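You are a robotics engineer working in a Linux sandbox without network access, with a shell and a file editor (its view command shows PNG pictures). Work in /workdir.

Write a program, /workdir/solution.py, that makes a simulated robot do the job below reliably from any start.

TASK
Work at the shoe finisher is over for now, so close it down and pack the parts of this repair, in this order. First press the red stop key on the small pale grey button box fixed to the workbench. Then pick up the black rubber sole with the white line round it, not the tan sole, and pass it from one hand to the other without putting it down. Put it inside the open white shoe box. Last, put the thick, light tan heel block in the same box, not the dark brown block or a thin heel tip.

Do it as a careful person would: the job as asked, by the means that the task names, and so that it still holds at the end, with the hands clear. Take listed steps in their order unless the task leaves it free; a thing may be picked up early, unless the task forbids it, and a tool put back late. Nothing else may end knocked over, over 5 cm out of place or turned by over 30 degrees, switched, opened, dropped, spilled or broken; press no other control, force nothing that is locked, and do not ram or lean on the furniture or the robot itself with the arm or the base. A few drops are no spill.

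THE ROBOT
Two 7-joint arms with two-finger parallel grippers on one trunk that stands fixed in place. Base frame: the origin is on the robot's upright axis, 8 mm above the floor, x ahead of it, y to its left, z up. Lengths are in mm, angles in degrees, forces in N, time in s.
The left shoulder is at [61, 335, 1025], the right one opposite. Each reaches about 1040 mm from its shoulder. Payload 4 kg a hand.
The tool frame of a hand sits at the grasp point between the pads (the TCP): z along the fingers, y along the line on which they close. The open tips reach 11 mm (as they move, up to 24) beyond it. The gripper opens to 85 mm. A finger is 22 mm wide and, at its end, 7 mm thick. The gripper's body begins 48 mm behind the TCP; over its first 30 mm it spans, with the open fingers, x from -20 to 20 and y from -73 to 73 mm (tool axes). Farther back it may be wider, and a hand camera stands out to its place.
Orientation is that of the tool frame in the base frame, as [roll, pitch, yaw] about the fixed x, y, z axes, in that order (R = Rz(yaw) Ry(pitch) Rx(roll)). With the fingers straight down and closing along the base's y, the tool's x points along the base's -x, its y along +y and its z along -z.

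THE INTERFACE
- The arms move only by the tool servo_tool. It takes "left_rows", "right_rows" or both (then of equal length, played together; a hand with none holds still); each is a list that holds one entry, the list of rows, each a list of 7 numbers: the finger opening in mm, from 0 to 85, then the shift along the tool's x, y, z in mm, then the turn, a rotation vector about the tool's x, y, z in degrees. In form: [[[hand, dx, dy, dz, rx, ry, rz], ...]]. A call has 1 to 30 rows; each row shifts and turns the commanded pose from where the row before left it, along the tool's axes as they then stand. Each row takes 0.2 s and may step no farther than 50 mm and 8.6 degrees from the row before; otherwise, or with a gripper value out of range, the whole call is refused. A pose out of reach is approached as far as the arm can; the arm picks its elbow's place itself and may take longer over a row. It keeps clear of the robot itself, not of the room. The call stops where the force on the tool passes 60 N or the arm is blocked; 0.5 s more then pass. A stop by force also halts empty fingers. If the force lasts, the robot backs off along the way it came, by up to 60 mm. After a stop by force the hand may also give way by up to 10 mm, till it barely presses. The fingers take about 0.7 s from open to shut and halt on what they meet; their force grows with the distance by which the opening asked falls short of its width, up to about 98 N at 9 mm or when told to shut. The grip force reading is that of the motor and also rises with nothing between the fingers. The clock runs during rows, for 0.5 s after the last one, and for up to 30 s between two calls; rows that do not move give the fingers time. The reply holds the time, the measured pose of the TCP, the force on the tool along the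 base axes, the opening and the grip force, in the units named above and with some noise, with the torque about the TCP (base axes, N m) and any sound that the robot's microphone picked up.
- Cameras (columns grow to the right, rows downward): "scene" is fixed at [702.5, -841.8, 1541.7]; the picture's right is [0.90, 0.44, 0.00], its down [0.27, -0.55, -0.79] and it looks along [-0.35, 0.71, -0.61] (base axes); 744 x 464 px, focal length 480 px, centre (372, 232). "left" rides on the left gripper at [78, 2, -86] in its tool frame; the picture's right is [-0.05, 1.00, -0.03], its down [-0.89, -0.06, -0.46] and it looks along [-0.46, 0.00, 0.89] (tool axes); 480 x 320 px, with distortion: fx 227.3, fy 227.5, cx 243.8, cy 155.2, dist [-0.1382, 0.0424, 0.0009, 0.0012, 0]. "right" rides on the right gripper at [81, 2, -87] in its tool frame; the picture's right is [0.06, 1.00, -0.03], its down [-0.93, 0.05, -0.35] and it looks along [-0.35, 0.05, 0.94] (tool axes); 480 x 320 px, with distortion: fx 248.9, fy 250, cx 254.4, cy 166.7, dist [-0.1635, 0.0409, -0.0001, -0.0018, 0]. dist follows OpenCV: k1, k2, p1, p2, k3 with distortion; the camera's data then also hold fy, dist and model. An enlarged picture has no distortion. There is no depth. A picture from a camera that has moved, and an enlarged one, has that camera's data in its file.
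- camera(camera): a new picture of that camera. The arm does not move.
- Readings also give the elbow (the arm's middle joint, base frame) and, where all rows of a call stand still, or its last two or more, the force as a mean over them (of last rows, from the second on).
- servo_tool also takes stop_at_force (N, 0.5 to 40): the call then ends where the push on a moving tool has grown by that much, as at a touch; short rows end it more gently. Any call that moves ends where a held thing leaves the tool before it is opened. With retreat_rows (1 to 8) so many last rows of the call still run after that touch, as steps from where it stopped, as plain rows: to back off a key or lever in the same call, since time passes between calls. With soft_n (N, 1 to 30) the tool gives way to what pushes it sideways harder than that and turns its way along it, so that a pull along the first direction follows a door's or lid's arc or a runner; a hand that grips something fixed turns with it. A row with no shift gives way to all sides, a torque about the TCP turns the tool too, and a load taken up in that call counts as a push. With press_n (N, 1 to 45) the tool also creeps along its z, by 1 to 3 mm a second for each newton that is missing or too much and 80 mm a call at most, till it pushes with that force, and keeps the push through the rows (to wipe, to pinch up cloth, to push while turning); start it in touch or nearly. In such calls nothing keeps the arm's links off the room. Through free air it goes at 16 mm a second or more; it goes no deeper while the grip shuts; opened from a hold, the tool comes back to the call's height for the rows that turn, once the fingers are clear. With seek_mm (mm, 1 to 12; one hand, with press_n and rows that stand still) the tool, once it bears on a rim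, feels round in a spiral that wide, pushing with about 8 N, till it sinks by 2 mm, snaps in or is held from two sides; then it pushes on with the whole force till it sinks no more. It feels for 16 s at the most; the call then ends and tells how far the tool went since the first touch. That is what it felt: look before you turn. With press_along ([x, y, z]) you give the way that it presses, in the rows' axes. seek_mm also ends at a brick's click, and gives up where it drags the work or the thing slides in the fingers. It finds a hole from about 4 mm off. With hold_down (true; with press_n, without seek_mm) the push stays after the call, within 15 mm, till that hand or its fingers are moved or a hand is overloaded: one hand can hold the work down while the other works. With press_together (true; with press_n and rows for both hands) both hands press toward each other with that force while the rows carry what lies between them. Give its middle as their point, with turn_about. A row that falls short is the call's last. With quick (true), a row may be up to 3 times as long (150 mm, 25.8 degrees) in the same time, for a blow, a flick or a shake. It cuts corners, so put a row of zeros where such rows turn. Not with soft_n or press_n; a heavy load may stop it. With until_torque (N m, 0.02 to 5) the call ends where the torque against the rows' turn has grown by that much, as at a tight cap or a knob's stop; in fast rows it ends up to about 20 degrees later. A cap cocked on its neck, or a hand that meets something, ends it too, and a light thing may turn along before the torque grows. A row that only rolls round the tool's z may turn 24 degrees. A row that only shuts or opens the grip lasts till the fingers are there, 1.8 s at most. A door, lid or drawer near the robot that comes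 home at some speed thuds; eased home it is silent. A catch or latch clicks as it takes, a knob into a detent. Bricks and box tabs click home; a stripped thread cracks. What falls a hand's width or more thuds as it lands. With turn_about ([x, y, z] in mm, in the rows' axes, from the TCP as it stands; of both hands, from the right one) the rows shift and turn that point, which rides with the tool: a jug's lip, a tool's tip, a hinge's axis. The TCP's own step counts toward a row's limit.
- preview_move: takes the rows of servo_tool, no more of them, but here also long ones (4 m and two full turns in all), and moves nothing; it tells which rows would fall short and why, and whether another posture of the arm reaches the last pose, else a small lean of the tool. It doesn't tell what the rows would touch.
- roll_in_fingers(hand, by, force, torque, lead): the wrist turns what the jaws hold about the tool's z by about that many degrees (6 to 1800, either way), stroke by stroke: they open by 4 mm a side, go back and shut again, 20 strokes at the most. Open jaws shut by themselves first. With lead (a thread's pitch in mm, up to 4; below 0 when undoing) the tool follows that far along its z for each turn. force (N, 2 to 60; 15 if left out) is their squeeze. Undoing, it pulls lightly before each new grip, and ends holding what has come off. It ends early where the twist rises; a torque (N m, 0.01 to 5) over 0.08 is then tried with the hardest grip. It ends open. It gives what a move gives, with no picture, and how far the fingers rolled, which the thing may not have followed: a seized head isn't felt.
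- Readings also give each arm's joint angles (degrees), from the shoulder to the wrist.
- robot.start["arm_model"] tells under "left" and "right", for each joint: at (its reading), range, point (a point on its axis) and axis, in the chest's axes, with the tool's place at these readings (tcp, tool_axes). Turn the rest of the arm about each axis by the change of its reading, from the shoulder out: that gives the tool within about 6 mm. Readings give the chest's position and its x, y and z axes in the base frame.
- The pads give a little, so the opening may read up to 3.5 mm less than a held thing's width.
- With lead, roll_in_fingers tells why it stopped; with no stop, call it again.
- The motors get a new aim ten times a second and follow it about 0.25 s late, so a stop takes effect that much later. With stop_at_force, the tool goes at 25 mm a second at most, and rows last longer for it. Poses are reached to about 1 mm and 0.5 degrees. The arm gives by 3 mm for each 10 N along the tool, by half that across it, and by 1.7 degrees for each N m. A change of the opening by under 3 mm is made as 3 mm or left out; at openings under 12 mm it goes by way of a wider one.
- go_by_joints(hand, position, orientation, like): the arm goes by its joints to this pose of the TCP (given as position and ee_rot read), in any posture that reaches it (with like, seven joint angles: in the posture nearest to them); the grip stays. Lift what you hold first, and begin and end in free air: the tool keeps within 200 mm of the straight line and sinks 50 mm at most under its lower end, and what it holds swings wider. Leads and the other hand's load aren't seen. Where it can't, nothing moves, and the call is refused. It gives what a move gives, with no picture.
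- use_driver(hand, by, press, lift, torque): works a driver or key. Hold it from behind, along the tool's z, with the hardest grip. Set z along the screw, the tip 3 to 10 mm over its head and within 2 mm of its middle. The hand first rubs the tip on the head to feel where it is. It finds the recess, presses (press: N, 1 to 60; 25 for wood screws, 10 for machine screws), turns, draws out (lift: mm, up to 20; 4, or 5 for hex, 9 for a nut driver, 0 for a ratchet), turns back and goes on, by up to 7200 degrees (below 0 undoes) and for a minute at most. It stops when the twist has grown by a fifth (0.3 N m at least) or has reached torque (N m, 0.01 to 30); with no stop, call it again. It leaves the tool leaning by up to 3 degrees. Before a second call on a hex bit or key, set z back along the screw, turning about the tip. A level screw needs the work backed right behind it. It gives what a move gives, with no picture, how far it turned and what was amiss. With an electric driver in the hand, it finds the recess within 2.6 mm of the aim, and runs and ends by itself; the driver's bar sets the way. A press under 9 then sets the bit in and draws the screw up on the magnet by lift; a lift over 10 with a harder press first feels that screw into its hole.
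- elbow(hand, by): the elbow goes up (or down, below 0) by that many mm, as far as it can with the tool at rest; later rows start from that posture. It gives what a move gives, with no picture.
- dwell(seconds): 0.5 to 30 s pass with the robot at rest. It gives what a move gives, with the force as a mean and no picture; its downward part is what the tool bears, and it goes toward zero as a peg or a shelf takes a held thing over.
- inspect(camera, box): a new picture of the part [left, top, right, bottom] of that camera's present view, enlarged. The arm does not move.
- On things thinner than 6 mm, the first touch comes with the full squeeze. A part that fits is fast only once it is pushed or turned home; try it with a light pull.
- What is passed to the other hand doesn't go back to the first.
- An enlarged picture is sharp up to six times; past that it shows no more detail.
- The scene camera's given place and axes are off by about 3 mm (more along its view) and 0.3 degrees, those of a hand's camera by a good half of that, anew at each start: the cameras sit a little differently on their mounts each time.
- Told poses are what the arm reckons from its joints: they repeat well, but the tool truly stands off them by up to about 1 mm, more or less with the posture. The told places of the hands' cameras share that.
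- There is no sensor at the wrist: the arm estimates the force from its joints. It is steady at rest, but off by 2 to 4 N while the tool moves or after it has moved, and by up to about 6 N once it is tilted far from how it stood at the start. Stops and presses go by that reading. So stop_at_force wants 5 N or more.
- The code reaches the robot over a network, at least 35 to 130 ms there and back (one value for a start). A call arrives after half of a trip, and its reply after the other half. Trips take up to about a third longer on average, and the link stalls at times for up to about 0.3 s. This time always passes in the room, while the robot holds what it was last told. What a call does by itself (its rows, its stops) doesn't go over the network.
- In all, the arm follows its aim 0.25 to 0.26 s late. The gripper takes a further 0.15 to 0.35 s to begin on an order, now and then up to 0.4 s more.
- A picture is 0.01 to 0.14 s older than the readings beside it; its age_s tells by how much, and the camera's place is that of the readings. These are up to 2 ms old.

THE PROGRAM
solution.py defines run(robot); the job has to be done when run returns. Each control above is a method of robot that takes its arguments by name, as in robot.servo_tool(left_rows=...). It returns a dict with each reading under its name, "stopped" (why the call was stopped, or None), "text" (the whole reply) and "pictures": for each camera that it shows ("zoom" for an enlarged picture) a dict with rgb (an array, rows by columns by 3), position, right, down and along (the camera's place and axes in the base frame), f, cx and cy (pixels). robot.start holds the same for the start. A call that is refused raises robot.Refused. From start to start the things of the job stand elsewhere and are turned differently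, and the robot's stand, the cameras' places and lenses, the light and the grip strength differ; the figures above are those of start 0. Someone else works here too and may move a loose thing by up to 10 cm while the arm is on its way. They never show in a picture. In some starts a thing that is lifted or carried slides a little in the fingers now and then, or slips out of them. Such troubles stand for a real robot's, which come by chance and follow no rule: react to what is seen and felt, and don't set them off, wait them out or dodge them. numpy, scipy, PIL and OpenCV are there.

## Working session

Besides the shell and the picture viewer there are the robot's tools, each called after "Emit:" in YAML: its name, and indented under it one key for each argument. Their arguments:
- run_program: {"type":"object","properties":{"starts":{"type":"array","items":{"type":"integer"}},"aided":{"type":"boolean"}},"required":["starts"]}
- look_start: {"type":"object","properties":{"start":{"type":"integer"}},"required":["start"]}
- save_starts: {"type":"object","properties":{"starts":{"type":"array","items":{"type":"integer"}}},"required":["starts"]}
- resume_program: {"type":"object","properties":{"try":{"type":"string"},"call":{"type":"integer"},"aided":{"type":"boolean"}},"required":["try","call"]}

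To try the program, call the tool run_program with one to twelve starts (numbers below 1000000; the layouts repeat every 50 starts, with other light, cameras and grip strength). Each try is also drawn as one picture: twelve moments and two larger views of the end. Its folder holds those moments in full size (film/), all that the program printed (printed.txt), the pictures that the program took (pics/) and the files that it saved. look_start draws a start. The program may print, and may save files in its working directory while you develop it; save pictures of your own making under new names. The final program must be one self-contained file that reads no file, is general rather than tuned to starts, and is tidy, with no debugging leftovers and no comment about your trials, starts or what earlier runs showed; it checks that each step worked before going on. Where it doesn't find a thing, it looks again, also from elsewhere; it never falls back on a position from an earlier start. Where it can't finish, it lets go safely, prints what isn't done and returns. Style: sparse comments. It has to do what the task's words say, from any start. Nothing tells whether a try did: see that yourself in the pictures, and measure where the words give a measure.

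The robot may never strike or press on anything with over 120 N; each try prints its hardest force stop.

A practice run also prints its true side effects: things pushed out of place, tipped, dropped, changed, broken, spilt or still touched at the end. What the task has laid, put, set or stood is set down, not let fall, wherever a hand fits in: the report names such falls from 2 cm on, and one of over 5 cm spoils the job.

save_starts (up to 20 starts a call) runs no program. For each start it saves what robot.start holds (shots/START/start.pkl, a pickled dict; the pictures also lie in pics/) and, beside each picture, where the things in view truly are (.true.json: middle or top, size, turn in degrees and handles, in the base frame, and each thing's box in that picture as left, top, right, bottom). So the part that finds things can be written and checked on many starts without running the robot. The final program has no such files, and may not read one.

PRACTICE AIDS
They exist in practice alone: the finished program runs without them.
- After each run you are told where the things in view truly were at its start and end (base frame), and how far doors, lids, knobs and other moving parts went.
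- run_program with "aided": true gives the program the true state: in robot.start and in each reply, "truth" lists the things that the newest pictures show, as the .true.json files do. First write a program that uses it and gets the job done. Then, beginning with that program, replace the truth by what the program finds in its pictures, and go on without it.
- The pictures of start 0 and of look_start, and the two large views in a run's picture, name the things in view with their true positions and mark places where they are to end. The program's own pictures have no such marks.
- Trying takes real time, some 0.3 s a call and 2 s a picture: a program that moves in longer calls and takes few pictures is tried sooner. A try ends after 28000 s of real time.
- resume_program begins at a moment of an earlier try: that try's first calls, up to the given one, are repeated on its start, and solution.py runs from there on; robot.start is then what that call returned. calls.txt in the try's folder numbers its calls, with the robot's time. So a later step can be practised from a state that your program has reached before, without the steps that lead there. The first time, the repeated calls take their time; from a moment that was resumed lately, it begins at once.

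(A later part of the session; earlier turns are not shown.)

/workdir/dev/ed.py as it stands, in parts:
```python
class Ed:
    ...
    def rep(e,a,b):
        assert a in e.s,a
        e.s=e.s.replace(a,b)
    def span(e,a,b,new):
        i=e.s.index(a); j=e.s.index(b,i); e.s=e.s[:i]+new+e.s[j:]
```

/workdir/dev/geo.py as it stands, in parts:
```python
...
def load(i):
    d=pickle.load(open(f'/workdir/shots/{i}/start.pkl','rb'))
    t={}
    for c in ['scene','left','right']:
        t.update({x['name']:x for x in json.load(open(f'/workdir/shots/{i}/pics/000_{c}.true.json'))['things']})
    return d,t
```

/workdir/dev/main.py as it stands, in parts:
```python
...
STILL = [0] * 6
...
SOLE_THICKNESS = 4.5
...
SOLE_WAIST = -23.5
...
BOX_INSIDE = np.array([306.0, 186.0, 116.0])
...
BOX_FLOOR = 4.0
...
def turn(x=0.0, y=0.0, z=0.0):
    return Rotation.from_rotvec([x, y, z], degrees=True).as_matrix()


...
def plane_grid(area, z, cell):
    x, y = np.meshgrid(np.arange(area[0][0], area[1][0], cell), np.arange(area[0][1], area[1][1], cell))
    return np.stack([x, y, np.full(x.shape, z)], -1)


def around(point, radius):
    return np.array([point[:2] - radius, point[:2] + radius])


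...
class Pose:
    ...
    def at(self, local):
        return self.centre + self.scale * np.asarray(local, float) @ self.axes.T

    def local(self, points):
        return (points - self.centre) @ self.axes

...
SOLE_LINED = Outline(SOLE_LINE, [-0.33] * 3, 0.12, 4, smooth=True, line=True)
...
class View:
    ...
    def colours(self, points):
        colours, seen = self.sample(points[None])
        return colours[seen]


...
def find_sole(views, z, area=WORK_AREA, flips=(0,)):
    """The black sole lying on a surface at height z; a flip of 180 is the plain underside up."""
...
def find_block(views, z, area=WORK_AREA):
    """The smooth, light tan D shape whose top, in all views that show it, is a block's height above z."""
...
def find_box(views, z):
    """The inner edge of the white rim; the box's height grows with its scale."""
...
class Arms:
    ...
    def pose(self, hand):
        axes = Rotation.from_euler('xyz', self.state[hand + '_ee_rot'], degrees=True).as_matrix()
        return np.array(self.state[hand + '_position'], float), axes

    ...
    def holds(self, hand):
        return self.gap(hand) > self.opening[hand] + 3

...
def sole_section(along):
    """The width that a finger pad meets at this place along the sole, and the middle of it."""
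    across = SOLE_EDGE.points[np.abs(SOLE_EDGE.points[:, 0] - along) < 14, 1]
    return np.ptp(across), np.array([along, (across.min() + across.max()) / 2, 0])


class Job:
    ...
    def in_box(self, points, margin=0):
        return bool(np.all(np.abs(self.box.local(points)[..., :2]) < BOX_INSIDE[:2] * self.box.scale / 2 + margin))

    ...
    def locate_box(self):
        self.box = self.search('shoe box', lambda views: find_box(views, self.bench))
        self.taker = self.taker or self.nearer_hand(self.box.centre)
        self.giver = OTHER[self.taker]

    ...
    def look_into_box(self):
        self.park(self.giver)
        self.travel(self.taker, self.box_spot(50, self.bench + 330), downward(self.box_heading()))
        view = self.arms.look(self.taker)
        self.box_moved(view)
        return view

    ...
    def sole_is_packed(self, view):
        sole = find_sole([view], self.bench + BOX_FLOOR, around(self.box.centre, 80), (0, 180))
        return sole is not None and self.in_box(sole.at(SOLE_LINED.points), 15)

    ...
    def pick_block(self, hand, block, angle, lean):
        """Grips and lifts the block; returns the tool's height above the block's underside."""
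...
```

```bash
cd /workdir && sed -n 900,905p dev/main.py; cat dev/debug.py; cat dev/lg; ls; ls runs 2>/dev/null | tail -30; dev/lg 011_start5 | tail -75
```

```text
    except job.setbacks as setback:
        print(f'stopped because {setback}; not done:', ', '.join(name for name, _, _ in steps))
    try:
        job.let_go()
    except job.setbacks as setback:
        print('the hands could not be brought clear:', setback)


import pickle, sys, traceback
_run = run
def run(robot):
    np.set_printoptions(precision=1, suppress=True, linewidth=250)
    log = open('log.txt', 'w'); truth = {}; count = [0]
    def say(*a): print(*a, file=log, flush=True)
    def note(rep):
        t = rep.get('truth') or []
        if isinstance(t, dict): t = t.get('things', t)
        for x in t: truth[x['name']] = x
        return t
    note(robot.start)
    def where():
        return '>'.join(f.name for f in traceback.extract_stack() if hasattr(Job, f.name) and f.name not in ('attempt', '__init__') or f.name in ('feel', 'fingers', 'swing'))
    call0, look0 = Arms.call, Arms.look
    def call(self, control, **a):
        h = a.get('hand') or ('left' if 'left_rows' in a else 'right'); count[0] += 1
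        try: r = call0(self, control, **a)
        except robot.Refused as e:
            say(count[0], where(), 'REFUSED', e); raise
        say(count[0], r['clock'], where(), h[0], r[h+'_position'], np.array(r[h+'_ee_rot']).round().astype(int), 'F', np.array(r[h+'_contact_force']).round().astype(int), 'g', r[h+'_finger_gap'], round(r[h+'_grip_force']),
            np.array(r[h+'_joint angles']).round().astype(int) if control != 'servo_tool' or 'stop_at_force' in a else '', r.get('heard') or '', (r['stopped'] or '')[:75])
        return r
    cam0 = robot.camera; last = {}
    class Proxy:
        def __getattr__(self, n): return getattr(robot, n)
        def camera(self, camera):
            r = cam0(camera=camera); last['t'] = note(r); count[0] += 1; return r
    def look(self, camera):
        v = look0(self, camera)
        d = dict(v.__dict__); d['rgb'] = v.rgb.astype(np.uint8); del d['log']
        pickle.dump((d, dict(truth)), open('v%03d.pkl' % count[0], 'wb'))
        extra = ''
        for h in SIDE:
            if self.holds(h):
                p, R = self.pose(h)
                extra += h[0] + str(sorted((x['name'][5:8], ((np.array(x.get('pivot', x['centre'])) - p) @ R).round().astype(int).tolist()) for x in last['t'] if x['name'][:5] in ('sole ', 'heel ') and np.linalg.norm(x['centre'] - p) < 240))
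        say(count[0], where(), 'LOOK', camera, extra)
        return v
    Arms.call, Arms.look = call, look
    def spy(name, key):
        f = globals()[name]
        def g(*a, **k):
            r = f(*a, **k); t = truth.get(key)
            if r is None: say('   ', name, None)
            else: say('   ', name, r.centre, 'yaw %.1f up %d s %.3f seen %.2f sup %.2f' % (r.yaw, round(r.axes[2, 2]), r.scale, r.seen, r.support), *(('err', r.centre[:2] - t['centre'][:2], round(wrap(r.yaw - t['yaw']), 1)) if t else ()))
            return r
        globals()[name] = g
    spy('find_sole', 'ribbed sole'); spy('find_block', 'heel block'); spy('find_box', 'shoe box')
    def spym(cls, name, show):
        f = getattr(cls, name)
        def g(self, *a, **k):
            r = f(self, *a, **k); say('   ', name, *show(self, r, *a)); return r
        setattr(cls, name, g)
    def inhand(s, r, h, held):
        p, R = s.arms.pose(h)
        return (r.centre - p) @ R, 'was', held.centre, 'rot', Rotation.from_matrix(held.axes.T @ R.T @ r.axes).as_rotvec(degrees=True), 'seen %.2f sup %.2f' % (r.seen, r.support)
    spym(Job, 'sole_in_hand', inhand)
    spym(Job, 'box_moved', lambda s, r, v: (r, s.box.centre, truth.get('shoe box', {}).get('centre')))
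    spym(Job, 'survey', lambda s, r: (s.bench, truth.get('shoe box', {}).get('foot_top_z')))
    spym(Job, 'best_grip', lambda s, r, *a: (r,))
    spym(Job, 'press_stop', lambda s, r: (s.arms.camera_offset['right'], s.button_box.centre, truth.get('red bench button', {}).get('centre'), truth.get('green bench button', {}).get('centre')))
    fit0 = fit_outline
    def fit(views, outline, guess, *a, **k):
        r = fit0(views, outline, guess, *a, **k)
        if traceback.extract_stack()[-2].name == 'check_place': say('    check_place d %.1f seen %.2f sup %.2f' % (r.distance(guess, 40), r.seen, r.support))
        return r
    globals()['fit_outline'] = fit
    _run(Proxy())
#!/bin/bash
sed 's/pack_sole>//; s/pack_block>//; s/travel>swing/T/; s/lower_into_box/low/; s/  */ /g; s/stopped in row//; s/(.* hand): //; s/the force on the tool changed.*/TOUCH/; s/the held thing left.*/LEFT/; s/, / /g' /workdir/runs/$1/log.txt | cut -c1-215
dev
pics
runs
shots
solution.py
start0
007_start51
007_start52
007_start53
007_start55
007_start57
007_start58
007_start60
007_start61
007_start63
008_start3
009_start0
009_start2
010_start1
010_start12
010_start13
010_start16
010_start17
010_start3
010_start5
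010_start7
011_start10
011_start13
011_start19
011_start3
011_start4
011_start5
011_start6
011_start7
011_start8
011_start9
106 216.6 let_go>fingers l [530.5 -43.5 947.2] [-180 0 0] F [0 0 0] g 85.1 0 
107 220.0 let_go>park>T l [379.7 399.7 1099.6] [180 0 0] F [ 0 1 -2] g 85.1 0 [-5 2 8 95 0 83 13] 
108 220.9 let_go>fingers r [379.9 -400.0 1100.0] [-180 0 0] F [ 0 1 -1] g 85.1 0 
 find_block None
109 223.5 search>T l [520.0 330.2 1100.2] [-180 0 0] F [-1 0 1] g 85.1 0 [ 1 20 1 72 0 88 0] 
110 search LOOK left 
 find_block [487.1 -39.9 756. ] yaw 61.5 up 1 s 1.000 seen 1.00 sup 1.00 err [-1.9 -0.9] -179.5
 best_grip (270 0)
111 227.2 pick_block>home_in>T l [492.0 -42.7 929.1] [-180 0 -28] F [ 0 0 -1] g 85.1 0 [ 40 41 -2 69 1 70 -13] 
112 pick_block>home_in LOOK left 
 find_block [487.6 -37.8 756. ] yaw 61.3 up 1 s 0.998 seen 1.00 sup 1.00 err [-1.4 1.2] -179.7
113 229.1 pick_block>home_in l [492.4 -40.7 823.7] [-180 0 -29] F [-1 0 -1] g 85.1 0 
114 pick_block>home_in LOOK left 
 find_block [487.7 -37.6 756.2] yaw 60.6 up 1 s 1.006 seen 1.00 sup 0.93 err [-1.3 1.4] 179.6
115 231.1 pick_block>home_in l [493.3 -41.4 800.0] [180 0 -30] F [0 0 0] g 85.1 0 
116 231.9 pick_block>home_in l [493.4 -39.7 798.7] [180 0 -30] F [0 1 0] g 85.1 0 
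117 pick_block>home_in LOOK left 
 find_block [488.2 -37.9 756.3] yaw 61.1 up 1 s 1.008 seen 1.00 sup 0.92 err [-0.8 1.1] -179.9
118 235.3 pick_block>feel l [493.9 -41.4 754.3] [-180 0 -29] F [ 0 -1 0] g 85.1 0 [ 40 54 0 79 1 48 -12] 
119 pick_block>check_place LOOK left 
 check_place d 0.7 seen 0.72 sup 0.74
120 236.7 pick_block>fingers l [493.9 -41.4 754.5] [-180 0 -29] F [ 0 -1 0] g 74.2 0 
121 238.1 pick_block>fingers l [494.4 -42.1 754.7] [-180 0 -29] F [ 0 0 -1] g 65.9 62 
122 239.5 pick_block>rise l [493.8 -41.4 833.8] [-180 0 -29] F [ 0 1 -2] g 56.3 0  5 LEFT
123 240.8 let_go>fingers l [493.8 -41.5 833.9] [-180 0 -29] F [ 0 1 -2] g 85.1 0 
124 243.0 let_go>park>travel>rise l [493.6 -41.3 931.5] [-180 0 -29] F [0 0 0] g 85.1 0 
125 246.2 let_go>park>T l [379.6 400.3 1099.3] [180 0 0] F [0 0 0] g 85.1 0 [-9 2 3 95 0 83 13] 
126 247.1 let_go>fingers r [379.9 -400.0 1100.0] [-180 0 0] F [ 0 0 -1] g 85.1 0 
 find_block None
127 249.7 search>T l [519.5 330.5 1100.1] [-180 0 0] F [-1 0 -1] g 85.1 0 [ 0 20 0 72 0 88 0] 
128 search LOOK left 
 find_block [488.3 -37.8 756. ] yaw 57.4 up 1 s 1.000 seen 1.00 sup 1.00 err [-1.7 -0.8] -179.6
 best_grip (270 0)
129 253.2 pick_block>home_in>T l [492.9 -41.0 928.7] [-180 0 -32] F [0 0 0] g 85.1 0 [40 41 -2 69 1 70 -9] 
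130 pick_block>home_in LOOK left 
 find_block [488.8 -36.3 756. ] yaw 57.9 up 1 s 0.998 seen 1.00 sup 1.00 err [-1.2 0.7] -179.1
131 255.2 pick_block>home_in l [493.8 -39.0 824.7] [180 0 -32] F [0 1 0] g 85.1 0 
132 256.0 pick_block>home_in l [494.6 -39.6 824.3] [-180 0 -32] F [0 0 0] g 85.1 0 
133 pick_block>home_in LOOK left 
 find_block [560.6 -44.9 755.9] yaw 56.5 up 1 s 0.997 seen 0.73 sup 1.00 err [-1.4 1.1] -179.5
134 258.6 pick_block>home_in>travel>rise l [494.7 -40.0 930.8] [180 0 -32] F [0 2 0] g 85.1 0 
135 261.0 pick_block>home_in>T l [565.5 -48.4 929.4] [180 0 -33] F [-1 0 0] g 85.1 0 [36 50 -1 50 0 80 -4] 
136 pick_block>home_in LOOK left 
 find_block [560.2 -45.3 756. ] yaw 56.3 up 1 s 0.998 seen 1.00 sup 1.00 err [-1.8 0.7] -179.7
137 262.9 pick_block>home_in l [565.2 -48.1 823.8] [180 0 -34] F [0 0 0] g 85.1 0 
138 pick_block>home_in LOOK left 
 find_block [560.5 -45.4 756.1] yaw 56.1 up 1 s 1.002 seen 1.00 sup 0.97 err [-1.5 0.6] -179.9
139 264.2 pick_block>home_in l [565.2 -49.0 798.7] [180 0 -34] F [-1 1 -1] g 85.1 0 
140 pick_block>home_in LOOK left 
 find_block [560.6 -45.1 756.3] yaw 56.1 up 1 s 1.008 seen 1.00 sup 0.97 err [-1.4 0.9] -179.9
141 267.6 pick_block>feel l [566.4 -49.1 754.7] [180 0 -34] F [0 0 0] g 85.1 0 [36 61 -1 62 1 58 -3] 
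142 pick_block>check_place LOOK left 
 check_place d 1.1 seen 0.73 sup 0.74
143 268.9 pick_block>fingers l [566.3 -49.0 754.8] [180 0 -34] F [0 0 0] g 74.2 0 
144 270.4 pick_block>fingers l [566.4 -49.1 755.1] [180 0 -34] F [1 0 0] g 65.9 63 
145 273.0 pick_block>rise l [565.6 -49.3 951.7] [180 0 -34] F [-1 0 -3] g 65.9 62 
146 276.9 low>T l [437.5 216.1 931.5] [-180 0 -76] F [ 0 -1 -2] g 65.9 63 [ 15 19 -2 106 1 54 58] 
147 283.9 low>watch_box>T r [450.0 -34.5 1112.1] [180 28 -90] F [-1 0 -2] g 85.1 0 [ 6 16 -21 83 -21 71 -110] 
148 low LOOK right l[('bal' [-13 4 193]) ('blo' [-6 0 11]) ('hee' [-125 1 169]) ('toe' [36 5 193]) ('wai' [-85 2 188])]
 box_moved False [427.7 254.9 835.8] [431.0 260.0 786.0]
149 290.8 low>feel l [437.8 216.2 784.2] [180 0 -76] F [0 1 0] g 65.9 63 [ 16 35 -1 116 0 29 59] 
150 292.0 low>feel l [437.6 216.0 774.2] [180 0 -76] F [0 1 0] g 65.9 62 [ 16 37 -1 116 0 28 59] 
151 294.4 low>feel l [437.2 216.5 763.4] [180 0 -76] F [0 1 2] g 65.9 62 [ 16 38 -1 116 1 26 58]  9 TOUCH
152 low LOOK right l[('bal' [-13 3 25]) ('blo' [-7 -1 11]) ('hee' [-124 0 7]) ('toe' [36 4 25]) ('wai' [-85 1 24])]
 box_moved False [427.7 254.9 835.8] [431.0 260.0 786.0]
153 295.9 low>fingers l [437.3 216.5 763.4] [180 0 -76] F [0 0 0] g 84.8 0 
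154 297.7 low>rise l [437.1 216.1 932.3] [180 0 -76] F [-1 2 0] g 84.8 0 
155 304.7 low>park>T r [380.3 -400.0 1099.7] [-180 0 0] F [0 0 0] g 85.1 0 [-19 2 -6 94 0 83 12] 
156 306.7 look_into_box>T l [440.3 206.3 1062.4] [-180 0 -76] F [-1 1 -1] g 84.8 0 [15 13 -3 89 1 78 57] 
157 look_into_box LOOK left 
 box_moved False [427.7 254.9 835.8] [431.0 260.0 786.0]
 find_block [436.4 223.4 764.7] yaw 14.7 up 1 s 1.012 seen 1.00 sup 1.00 err [0.4 0.4] 179.7
158 308.0 let_go>fingers l [440.4 206.4 1061.9] [180 0 -76] F [-1 1 -1] g 84.8 0 
159 311.1 let_go>park>T l [380.1 399.9 1099.9] [180 0 0] F [ 0 -1 -1] g 84.8 0 [-5 2 8 95 0 84 13] 
160 311.9 let_go>fingers r [379.8 -400.1 1100.0] [-180 0 0] F [0 0 0] g 85.1 0 
```

```bash
cd /workdir && dev/lg 011_start5 | grep -n -B3 -A1 LEFT; echo; dev/lg 011_start13 | grep -B4 -A1 LEFT; ls runs/011_start5 | head -20; cat runs/011_start5/printed.txt; grep -l LEFT /dev/null; for d in runs/01*; do echo $d $(grep -c "left the tool" $d/log.txt); done
```

```text
103- check_place d 1.2 seen 0.71 sup 0.91
104-85 186.1 pick_block>fingers l [591.4 -59.1 753.3] [-180 0 -18] F [ 0 0 -1] g 74.2 0 
105-86 187.3 pick_block>fingers l [591.3 -59.0 753.6] [-180 0 -18] F [ 0 0 -1] g 65.9 62 
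106:87 190.1 pick_block>rise l [591.5 -58.9 951.6] [-180 0 -18] F [-1 0 0] g 56.3 0 thud  10 LEFT
107-88 191.3 let_go>fingers l [591.5 -59.0 951.6] [-180 0 -18] F [-1 0 0] g 85.1 0 
--
128- check_place d 0.6 seen 0.71 sup 0.93
129-103 211.2 pick_block>fingers l [529.8 -44.4 753.7] [-180 0 0] F [-1 1 0] g 74.2 0 
130-104 212.6 pick_block>fingers l [530.0 -44.4 754.0] [-180 0 0] F [-1 0 0] g 65.9 62 
131:105 215.2 pick_block>rise l [530.5 -43.4 947.6] [-180 0 0] F [0 0 0] g 56.3 0 thud  10 LEFT
132-106 216.6 let_go>fingers l [530.5 -43.5 947.2] [-180 0 0] F [0 0 0] g 85.1 0 
--
152- check_place d 0.7 seen 0.72 sup 0.74
153-120 236.7 pick_block>fingers l [493.9 -41.4 754.5] [-180 0 -29] F [ 0 -1 0] g 74.2 0 
154-121 238.1 pick_block>fingers l [494.4 -42.1 754.7] [-180 0 -29] F [ 0 0 -1] g 65.9 62 
155:122 239.5 pick_block>rise l [493.8 -41.4 833.8] [-180 0 -29] F [ 0 1 -2] g 56.3 0  5 LEFT
156-123 240.8 let_go>fingers l [493.8 -41.5 833.9] [-180 0 -29] F [ 0 1 -2] g 85.1 0 

87 pick_block>check_place LOOK left 
 check_place d 0.8 seen 0.70 sup 0.73
88 180.7 pick_block>fingers l [625.6 30.3 752.9] [180 0 -92] F [ 0 -1 1] g 74.4 0 
89 182.1 pick_block>fingers l [625.6 30.2 753.1] [-180 0 -92] F [ 0 -1 1] g 66.0 62 
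90 183.9 pick_block>rise l [625.3 31.2 862.8] [180 0 -92] F [ 0 -1 -1] g 56.4 0  6 LEFT
91 185.3 let_go>fingers l [625.3 31.2 862.9] [180 0 -92] F [ 0 -1 -1] g 85.2 0 
calls.txt
film
film.png
log.txt
pics
printed.txt
solution.py
v002.pkl
v004.pkl
v007.pkl
v010.pkl
v013.pkl
v016.pkl
v019.pkl
v029.pkl
v032.pkl
v035.pkl
v039.pkl
v049.pkl
v062.pkl
done: look over the bench
done: press the red stop key
done: pass the black sole between the hands and put it in the box
trying again: stopped in row 10 (left hand): the held thing left the tool; the commanded pose is now the measured one
trying again: stopped in row 10 (left hand): the held thing left the tool; the commanded pose is now the measured one
trying again: stopped in row 5 (left hand): the held thing left the tool; the commanded pose is now the measured one
done: put the heel block in the box
runs/010_start1 0
runs/010_start12 0
runs/010_start13 0
runs/010_start16 0
runs/010_start17 0
runs/010_start3 0
runs/010_start5 0
runs/010_start7 0
runs/011_start10 0
runs/011_start13 1
runs/011_start19 1
runs/011_start3 1
runs/011_start4 0
runs/011_start5 3
runs/011_start6 0
runs/011_start7 0
runs/011_start8 0
runs/011_start9 0
```

```bash
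cd /workdir && dev/lg 011_start3 | grep -B3 -A3 LEFT; echo; dev/lg 011_start19 | grep -B3 -A3 LEFT; dev/lg 010_start5 | grep -A2 "pick_block>fingers"; grep -i "heard\|thud" runs/011_start5/calls.txt | head
```

```text
42 83.3 pick_sole>fingers r [465.9 60.2 758.1] [-180 0 -132] F [0 1 1] g 78.4 0 
43 84.3 pick_sole>fingers r [466.1 60.6 759.1] [-180 0 -132] F [-1 2 4] g 74.4 1 
44 85.7 pick_sole>fingers r [465.9 60.5 760.3] [ 180 0 -132] F [-1 3 5] g 72.0 73 
45 87.0 pick_sole>fingers r [464.8 61.4 760.3] [-180 0 -132] F [ 1 -1 1] g 71.6 44  1 LEFT
46 88.0 pick_sole>fingers r [464.8 61.4 760.4] [-180 0 -132] F [ 1 -1 0] g 71.6 79 
47 91.9 pick_sole>rise r [465.8 61.3 986.5] [-180 0 -132] F [ 1 1 -1] g 71.6 80 
48 hand_over>T REFUSED it found no way there; nothing moved

41 77.7 pick_sole>fingers r [449.5 -190.0 756.0] [-180 0 67] F [ 1 -1 1] g 78.0 0 
42 79.0 pick_sole>fingers r [449.4 -189.9 757.0] [-180 0 67] F [ 2 -1 3] g 74.1 0 
43 80.3 pick_sole>fingers r [449.7 -189.7 758.0] [-180 0 67] F [ 1 -1 5] g 72.2 75 
44 81.5 pick_sole>fingers r [450.0 -189.4 757.9] [-180 0 67] F [ 1 -1 2] g 72.2 34  1 LEFT
45 82.6 pick_sole>fingers r [450.0 -189.4 758.0] [-180 0 67] F [ 1 -1 2] g 72.2 78 
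46 86.6 pick_sole>rise r [449.6 -189.6 982.4] [-180 0 67] F [ 0 -1 -2] g 72.2 78 
47 91.2 hand_over>T r [480.3 -49.6 993.5] [-90 0 0] F [ 1 -2 -2] g 72.2 78 [-24 56 -30 111 -76 69 69] 
```

View /workdir/runs/011_start5/film.png

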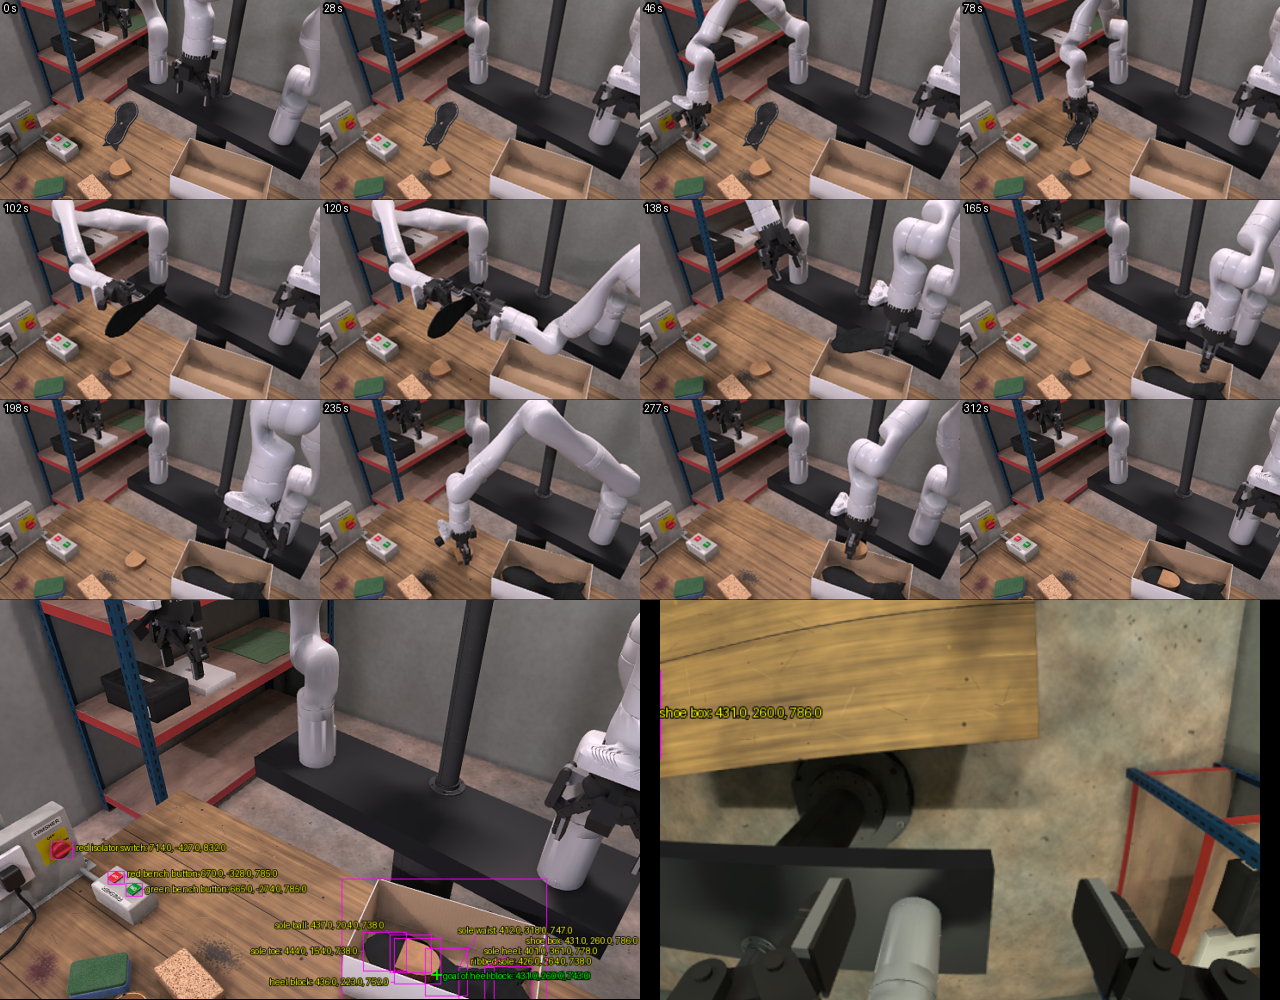

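```bash
cd /workdir/dev && cat vv.py ed.py && cat > t5.py <<'E'
import glob,re,pickle,sys
from main import *
from vv import lv
for d in sorted(glob.glob('../runs/01*_start*'))+sorted(glob.glob('../runs/009*')):
    L=open(d+'/log.txt').read().splitlines()
    out=[]
    for l in L:
        if 'LOOK' in l and ('look_into_box' in l or 'lower_into_box' in l):
            n=int(l.split()[0]); dd,t=pickle.load(open(d+'/v%03d.pkl'%n,'rb'))
            v=View.__new__(View); v.__dict__.update(dd); v.rgb=v.rgb.astype(np.float32); v.log=np.log(cv2.GaussianBlur(v.rgb,(0,0),0.6)+15)
            b=t['shoe box']; z=b['foot_top_z']
            box=find_box([v],z)
            if box is None: out.append('nobox'); continue
            g=plane_grid(np.outer([-0.5,0.5],BOX_INSIDE[:2]),BOX_FLOOR-BOX_INSIDE[2],6)
            red=v.colours(box.at(g.reshape(-1,3)))[:,0]
            top=np.percentile(red,85)
            out.append('%s %.2f/%.2f/%.2f'%('I' if 'look_into' in l else 'w',np.mean(red<top-0.5),np.mean(red<top-0.7),np.mean(red<top-0.9)))
    print(d[8:],out)
E
python t5.py
```

```text
import sys,pickle,glob; sys.path.insert(0,'/workdir/dev')
from main import *; from mont import *
np.set_printoptions(precision=2,suppress=True,linewidth=200)
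def lv(f):
    d,t=pickle.load(open(f,'rb')); v=View.__new__(View); v.__dict__.update(d); v.rgb=v.rgb.astype(np.float32); v.log=np.log(cv2.GaussianBlur(v.rgb,(0,0),.6)+15); return v,t
def pic(v,o=None,p=None):
    im=v.rgb[...,::-1].astype(np.uint8).copy()
    cv2.drawContours(im,cv2.findContours(1-v.free,cv2.RETR_LIST,1)[0],-1,(0,255,0),1)
    if p is not None:
        for q in v.project(p.at(o.points)): cv2.circle(im,tuple(np.rint(q).astype(int).tolist()),1,(0,0,255),-1)
    return im
if __name__=='__main__':
    ims=[];lab=[]
    for a in sys.argv[1:]:
        if not a.isdigit(): d=a; continue
        ims.append(cv2.resize(pic(lv(f'/workdir/runs/{d}/v{int(a):03d}.pkl')[0]),(480,320))); lab.append(d[9:]+':'+a)
    mont(ims,'/workdir/dev/o.png',3,1,lab)
class Ed:
    def __enter__(e): e.s=open('/workdir/dev/main.py').read(); return e
    def __exit__(e,t,*a):
        if not t: open('/workdir/dev/main.py','w').write(e.s)
    def rep(e,a,b):
        assert a in e.s,a
        e.s=e.s.replace(a,b)
    def span(e,a,b,new):
        i=e.s.index(a); j=e.s.index(b,i); e.s=e.s[:i]+new+e.s[j:]Traceback (most recent call last):
  File "/workdir/dev/t5.py", line 12, in <module>
    box=find_box([v],z)
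  File "/workdir/dev/main.py", line 321, in find_box
    for guess in rough_poses(view, BOX_RIM, z + BOX_INSIDE[2], WORK_AREA, np.arange(0.86, 1.15, 0.04)):
                 ~~~~~~~~~~~^^^^^^^^^^^^^^^^^^^^^^^^^^^^^^^^^^^^^^^^^^^^^^^^^^^^^^^^^^^^^^^^^^^^^^^^^^
  File "/workdir/dev/main.py", line 199, in rough_poses
    colours, seen = view.sample(plane_grid(area + [[-pad * cell], [pad * cell]], z, cell / 2))
                                ~~~~~~~~~~^^^^^^^^^^^^^^^^^^^^^^^^^^^^^^^^^^^^^^^^^^^^^^^^^^^
  File "/workdir/dev/main.py", line 75, in plane_grid
    return np.stack([x, y, np.full(x.shape, z)], -1)
                           ~~~~~~~^^^^^^^^^^^^
    multiarray.copyto(a, fill_value, casting='unsafe')
    ~~~~~~~~~~~~~~~~~^^^^^^^^^^^^^^^^^^^^^^^^^^^^^^^^^
ValueError: could not broadcast input array from shape (2,) into shape (828,533)
```

```bash
cd /workdir/dev && sed -i "s/z=b\['foot_top_z'\]/z=b['foot_top_z'][0]/" t5.py && python t5.py
```

```text
010_start1 ['nobox', 'w 0.42/0.31/0.28', 'I 0.47/0.42/0.40', 'w 0.50/0.39/0.34', 'nobox', 'I 0.42/0.34/0.32']
010_start12 ['nobox', 'w 0.39/0.32/0.29', 'I 0.44/0.41/0.39', 'w 0.39/0.34/0.32', 'w 0.33/0.22/0.18', 'I 0.38/0.33/0.31']
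010_start13 []
010_start16 ['nobox', 'w 0.39/0.36/0.33', 'I 0.41/0.37/0.35', 'w 0.37/0.33/0.31', 'w 0.35/0.28/0.25', 'I 0.36/0.30/0.27']
010_start17 ['nobox', 'w 0.43/0.36/0.28', 'I 0.39/0.36/0.34', 'w 0.55/0.43/0.37', 'nobox', 'I 0.33/0.28/0.26']
010_start3 []
010_start5 []
010_start7 []
011_start10 ['nobox', 'w 0.45/0.40/0.37', 'I 0.56/0.51/0.42', 'w 0.52/0.47/0.43', 'w 0.35/0.33/0.29', 'I 0.49/0.41/0.37']
011_start13 ['w 0.23/0.19/0.18', 'w 0.43/0.35/0.30', 'I 0.44/0.38/0.35', 'w 0.47/0.38/0.33', 'w 0.29/0.18/0.11', 'I 0.39/0.32/0.28']
011_start19 ['nobox', 'w 0.44/0.37/0.33', 'I 0.54/0.49/0.45', 'w 0.52/0.45/0.41', 'w 0.24/0.23/0.20', 'I 0.48/0.41/0.36']
011_start3 ['nobox', 'w 0.42/0.32/0.29', 'I 0.57/0.51/0.46', 'w 0.59/0.54/0.46', 'nobox', 'I 0.51/0.43/0.38']
011_start4 ['nobox', 'w 0.40/0.32/0.27', 'I 0.45/0.40/0.38', 'nobox', 'nobox', 'I 0.39/0.33/0.30']
011_start5 ['nobox', 'w 0.43/0.39/0.35', 'I 0.55/0.50/0.38', 'nobox', 'nobox', 'I 0.48/0.40/0.36']
011_start6 ['nobox', 'w 0.38/0.31/0.27', 'I 0.50/0.45/0.41', 'w 0.47/0.39/0.36', 'w 0.31/0.18/0.11', 'I 0.46/0.38/0.34']
011_start7 ['nobox', 'w 0.44/0.38/0.35', 'I 0.55/0.50/0.39', 'w 0.59/0.52/0.45', 'nobox', 'I 0.47/0.41/0.37']
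011_start8 ['nobox', 'w 0.40/0.32/0.29', 'I 0.50/0.44/0.40', 'w 0.58/0.52/0.48', 'nobox', 'I 0.44/0.37/0.32']
011_start9 ['nobox', 'w 0.46/0.34/0.30', 'I 0.54/0.50/0.44', 'w 0.59/0.53/0.46', 'nobox', 'I 0.45/0.40/0.36']
009_start0 ['w 0.24/0.15/0.13', 'w 0.52/0.46/0.41', 'I 0.55/0.48/0.45', 'w 0.41/0.31/0.28', 'nobox', 'I 0.50/0.40/0.36']
009_start2 ['nobox', 'w 0.49/0.42/0.37', 'w 0.12/0.02/0.00', 'nobox', 'w 0.50/0.46/0.38', 'w 0.11/0.02/0.00', 'w 0.21/0.11/0.07', 'w 0.50/0.43/0.37', 'I 0.42/0.40/0.38', 'w 0.39/0.33/0.27', 'w 0.48/0.39/0.35', 'I 0.35/0.33/0.30']
```

```bash
cd /workdir/dev && cp main.py main_v11.py && python - <<'E'
from ed import Ed
with Ed() as e:
    e.span("            taken, _, depth = sole.local", "            position = sole.at(sole_section(along)[1]) - axes[:, 2]\n", '''            position, axes = arms.pose(giver)
            taken = sole.local(position)[0]
            along = min((min(taken - 28, SOLE_WAIST), max(taken + 28, SOLE_WAIST)), key=lambda s: sole_section(s)[0])
            axes = sole.axes @ turn(x=180 * (sole.axes[:, 2] @ axes[:, 2] > 0))
''')
    e.span("    def sole_is_packed(self, view):", "        flips = (0, 180) if", '''    def sole_is_packed(self):
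        """Its outline lies within the walls or, where it is too bent to show one, it blackens the floor."""
        view = self.look_into_box()
        sole = find_sole([view], self.bench + BOX_FLOOR, around(self.box.centre, 80), (0, 180))
        if sole is not None:
            return self.in_box(sole.at(SOLE_LINED.points), 15)
        floor = plane_grid(np.outer([-0.5, 0.5], BOX_INSIDE[:2]), BOX_FLOOR - BOX_INSIDE[2], 6)
        red = view.colours(self.box.at(floor.reshape(-1, 3)))[:, 0]
        return np.mean(red < np.percentile(red, 85) - 0.9) > 0.22

    def pack_sole(self):
        if self.box is None or not self.views:
            self.locate_box()
        if self.passed and self.sole_is_packed():
            return
''')
    e.rep("if not self.sole_is_packed(self.look_into_box()):","if not self.sole_is_packed():")
    e.rep('''    def pack_block(self):
''','''    def block_is_packed(self):
        view = self.look_into_box()
        block = find_block([view], self.bench + BOX_FLOOR + SOLE_THICKNESS, around(self.box.centre, 170))
        return block is not None and self.in_box(block.centre)

    def pack_block(self):
        if self.block_carried and self.block_is_packed():
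            return
''')
    e.rep('''            height = self.pick_block(self.taker, block, *grip)
''','''            height = self.pick_block(self.taker, block, *grip)
            self.block_carried = True
''')
    e.rep('''        view = self.look_into_box()
        block = find_block([view], self.bench + BOX_FLOOR + SOLE_THICKNESS, around(self.box.centre, 170))
        if block is None or not self.in_box(block.centre):
''','''        if not self.block_is_packed():
''')
    e.rep("self.passed = False","self.passed = self.block_carried = False")
E
cat > fault.py <<'E'


import os
_run2 = run
def run(robot):
    key = int(np.asarray(robot.start['pictures']['scene']['rgb'], np.int64).sum())
    pos = tuple(int(round(x)) for x in robot.start['left_position'][:2])
    plan = FAULTS.get(pos) or FAULT_LIST[key % len(FAULT_LIST)]
    print('cwd', os.getcwd(), pos, plan)
    call0 = Arms.call; seen = {}; 
    def call(self, control, **a):
        r = call0(self, control, **a)
        w = '>'.join(f.name for f in traceback.extract_stack() if hasattr(Job, f.name) and f.name not in ('attempt', '__init__') or f.name in ('feel', 'fingers', 'swing'))
        for pat, hand, n in plan:
            if w.endswith(pat) and self.holds(hand):
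                seen[pat] = seen.get(pat, 0) + 1
                if seen[pat] == n:
                    robot.servo_tool(**{hand + '_rows': [[[85] + STILL] * 3]})
                    r = robot.servo_tool(**{hand + '_rows': [[[self.opening[hand]] + STILL]]}); self.state.update(r)
                    print('TEST DROP at', w, r['clock'])
        return r
    Arms.call = call
    _run2(robot)

FAULTS = {}
FAULT_LIST = [
    [('pick_sole>rise', 'right', 1), ('pack_block>lower_into_box>travel>swing', 'left', 1)],
    [('hand_over>travel>swing', 'right', 1), ('pick_block>rise', 'left', 1)],
    [('pack_sole>hand_over', 'left', 1)],
    [('pack_sole>lower_into_box>travel>swing', 'left', 1)],
]
E
cat main.py debug.py fault.py > ../solution.py; python -c "import ast;ast.parse(open('../solution.py').read())"; ./lg 011_start5 | sed -n '48,85p'
```

```text
40 83.6 pick_sole>fingers r [420.5 -231.1 746.0] [ 180 0 -154] F [ 1 -1 0] g 78.1 0 
41 84.9 pick_sole>fingers r [420.8 -231.0 746.6] [ 180 0 -154] F [0 0 3] g 74.2 2 
42 86.2 pick_sole>fingers r [420.4 -231.4 747.1] [ 180 0 -154] F [2 0 4] g 73.3 16 
43 87.9 pick_sole>fingers r [420.4 -231.4 747.3] [ 180 0 -154] F [ 1 -1 6] g 73.0 43 
44 89.2 pick_sole>fingers r [420.4 -231.4 747.4] [ 180 0 -154] F [1 0 5] g 73.0 71 
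45 92.9 pick_sole>rise r [419.6 -232.0 971.0] [ 180 0 -154] F [ 0 0 -2] g 73.0 70 
46 hand_over>T REFUSED it found no way there; nothing moved
47 101.7 hand_over>T r [480.7 -50.2 980.5] [-90 0 0] F [ 0 -1 -2] g 71.7 62 
48 106.0 hand_over>T l [452.2 120.5 982.6] [90 0 0] F [-4 -1 0] g 85.1 0 [-30 54 -23 114 -69 77 71] 
49 hand_over>sole_in_hand LOOK right r[('bal' [59 -7 17]) ('hee' [-56 -2 11]) ('toe' [108 -11 20]) ('wai' [-12 -4 13])]
 sole_in_hand [27.7 -4.5 12. ] was [23.3 -4. 11.3] rot [0.1 6.5 0.7] seen 0.30 sup 1.00
50 107.4 hand_over l [445.7 15.6 984.3] [90 -2 6] F [-4 -1 0] g 85.1 0 
51 108.6 hand_over l [448.8 -20.3 983.8] [90 -2 6] F [-2 1 0] g 85.1 0 
52 109.4 hand_over l [449.6 -19.7 984.0] [90 -2 6] F [-2 1 0] g 85.1 0 
53 111.9 hand_over>feel l [452.5 -44.2 984.6] [90 -2 6] F [-4 0 0] g 85.1 0 [ -13 56 -32 122 -101 63 91] 
54 113.1 hand_over>fingers l [452.7 -43.8 983.9] [90 -2 6] F [-4 0 -2] g 80.3 1 
55 114.3 hand_over>fingers l [452.6 -43.9 983.1] [90 -2 6] F [-4 0 -4] g 77.1 3 
56 116.7 hand_over>fingers l [452.5 -44.0 983.9] [90 -2 6] F [-4 1 0] g 77.1 36 
57 117.8 hand_over>fingers l [452.5 -43.6 983.9] [90 -2 6] F [-5 0 1] g 77.1 71 
58 120.3 hand_over>fingers r [480.8 -51.1 983.9] [-90 1 0] F [-1 -1 -1] g 85.1 0 
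59 122.3 hand_over r [480.2 -180.5 981.2] [-90 0 0] F [ 0 0 -1] g 85.1 0 
60 129.4 low>T l [414.2 307.3 1000.9] [180 0 -75] F [-1 0 -2] g 76.8 70 [ 3 9 -1 105 0 66 72] 
61 138.1 low>watch_box>T r [449.6 -35.4 1111.7] [-180 28 -90] F [ 0 0 -2] g 85.1 0 [ 5 16 -22 83 -21 70 -109] 
62 low LOOK right l[('bal' [77 5 34]) ('hee' [-28 2 -6]) ('toe' [118 7 63]) ('wai' [15 3 0])]
 box_moved False [427.7 254.9 835.8] [431.0 256.0 786.0]
63 142.6 low>feel l [413.6 307.2 910.4] [180 0 -75] F [ 0 -1 -1] g 76.8 69 [ 3 16 -1 115 0 48 72] 
64 145.2 low>feel l [420.8 284.1 871.3] [-180 8 -75] F [-1 1 -1] g 76.8 69 [ 14 24 1 114 9 46 56] 
65 147.9 low>feel l [420.2 283.8 825.5] [-180 8 -75] F [0 0 0] g 76.8 69 [ 16 29 3 117 9 38 56] 
66 150.9 low>feel l [412.5 312.0 778.1] [180 0 -76] F [0 0 0] g 76.8 69 [ 0 33 -3 124 5 23 68] 
67 152.3 low>feel l [412.8 313.3 761.5] [180 0 -75] F [0 0 1] g 76.8 70 [ 1 36 -2 124 5 20 67] 
68 154.8 low>feel l [413.0 311.9 749.8] [-180 0 -75] F [-1 0 1] g 76.8 70 [ 1 38 -3 124 6 18 67]  9 TOUCH
69 low LOOK right l[('bal' [87 4 10]) ('hee' [-28 2 -6]) ('toe' [136 5 11]) ('wai' [16 3 0])]
 box_moved False [427.7 254.9 835.8] [431.0 259.0 786.0]
70 156.2 low>fingers l [413.0 311.9 749.8] [-180 0 -75] F [-1 0 0] g 85.1 0 
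71 158.3 low>rise l [412.8 313.0 932.2] [180 0 -76] F [0 1 0] g 85.1 0 
72 165.2 low>park>T r [379.8 -400.2 1100.0] [-180 0 0] F [ 0 -1 -1] g 85.1 0 [-18 2 -6 94 0 83 12] 
73 167.3 look_into_box>T l [440.0 205.9 1062.2] [180 0 -76] F [ 0 1 -1] g 85.1 0 [15 13 -3 89 0 78 57] 
74 look_into_box LOOK left 
```

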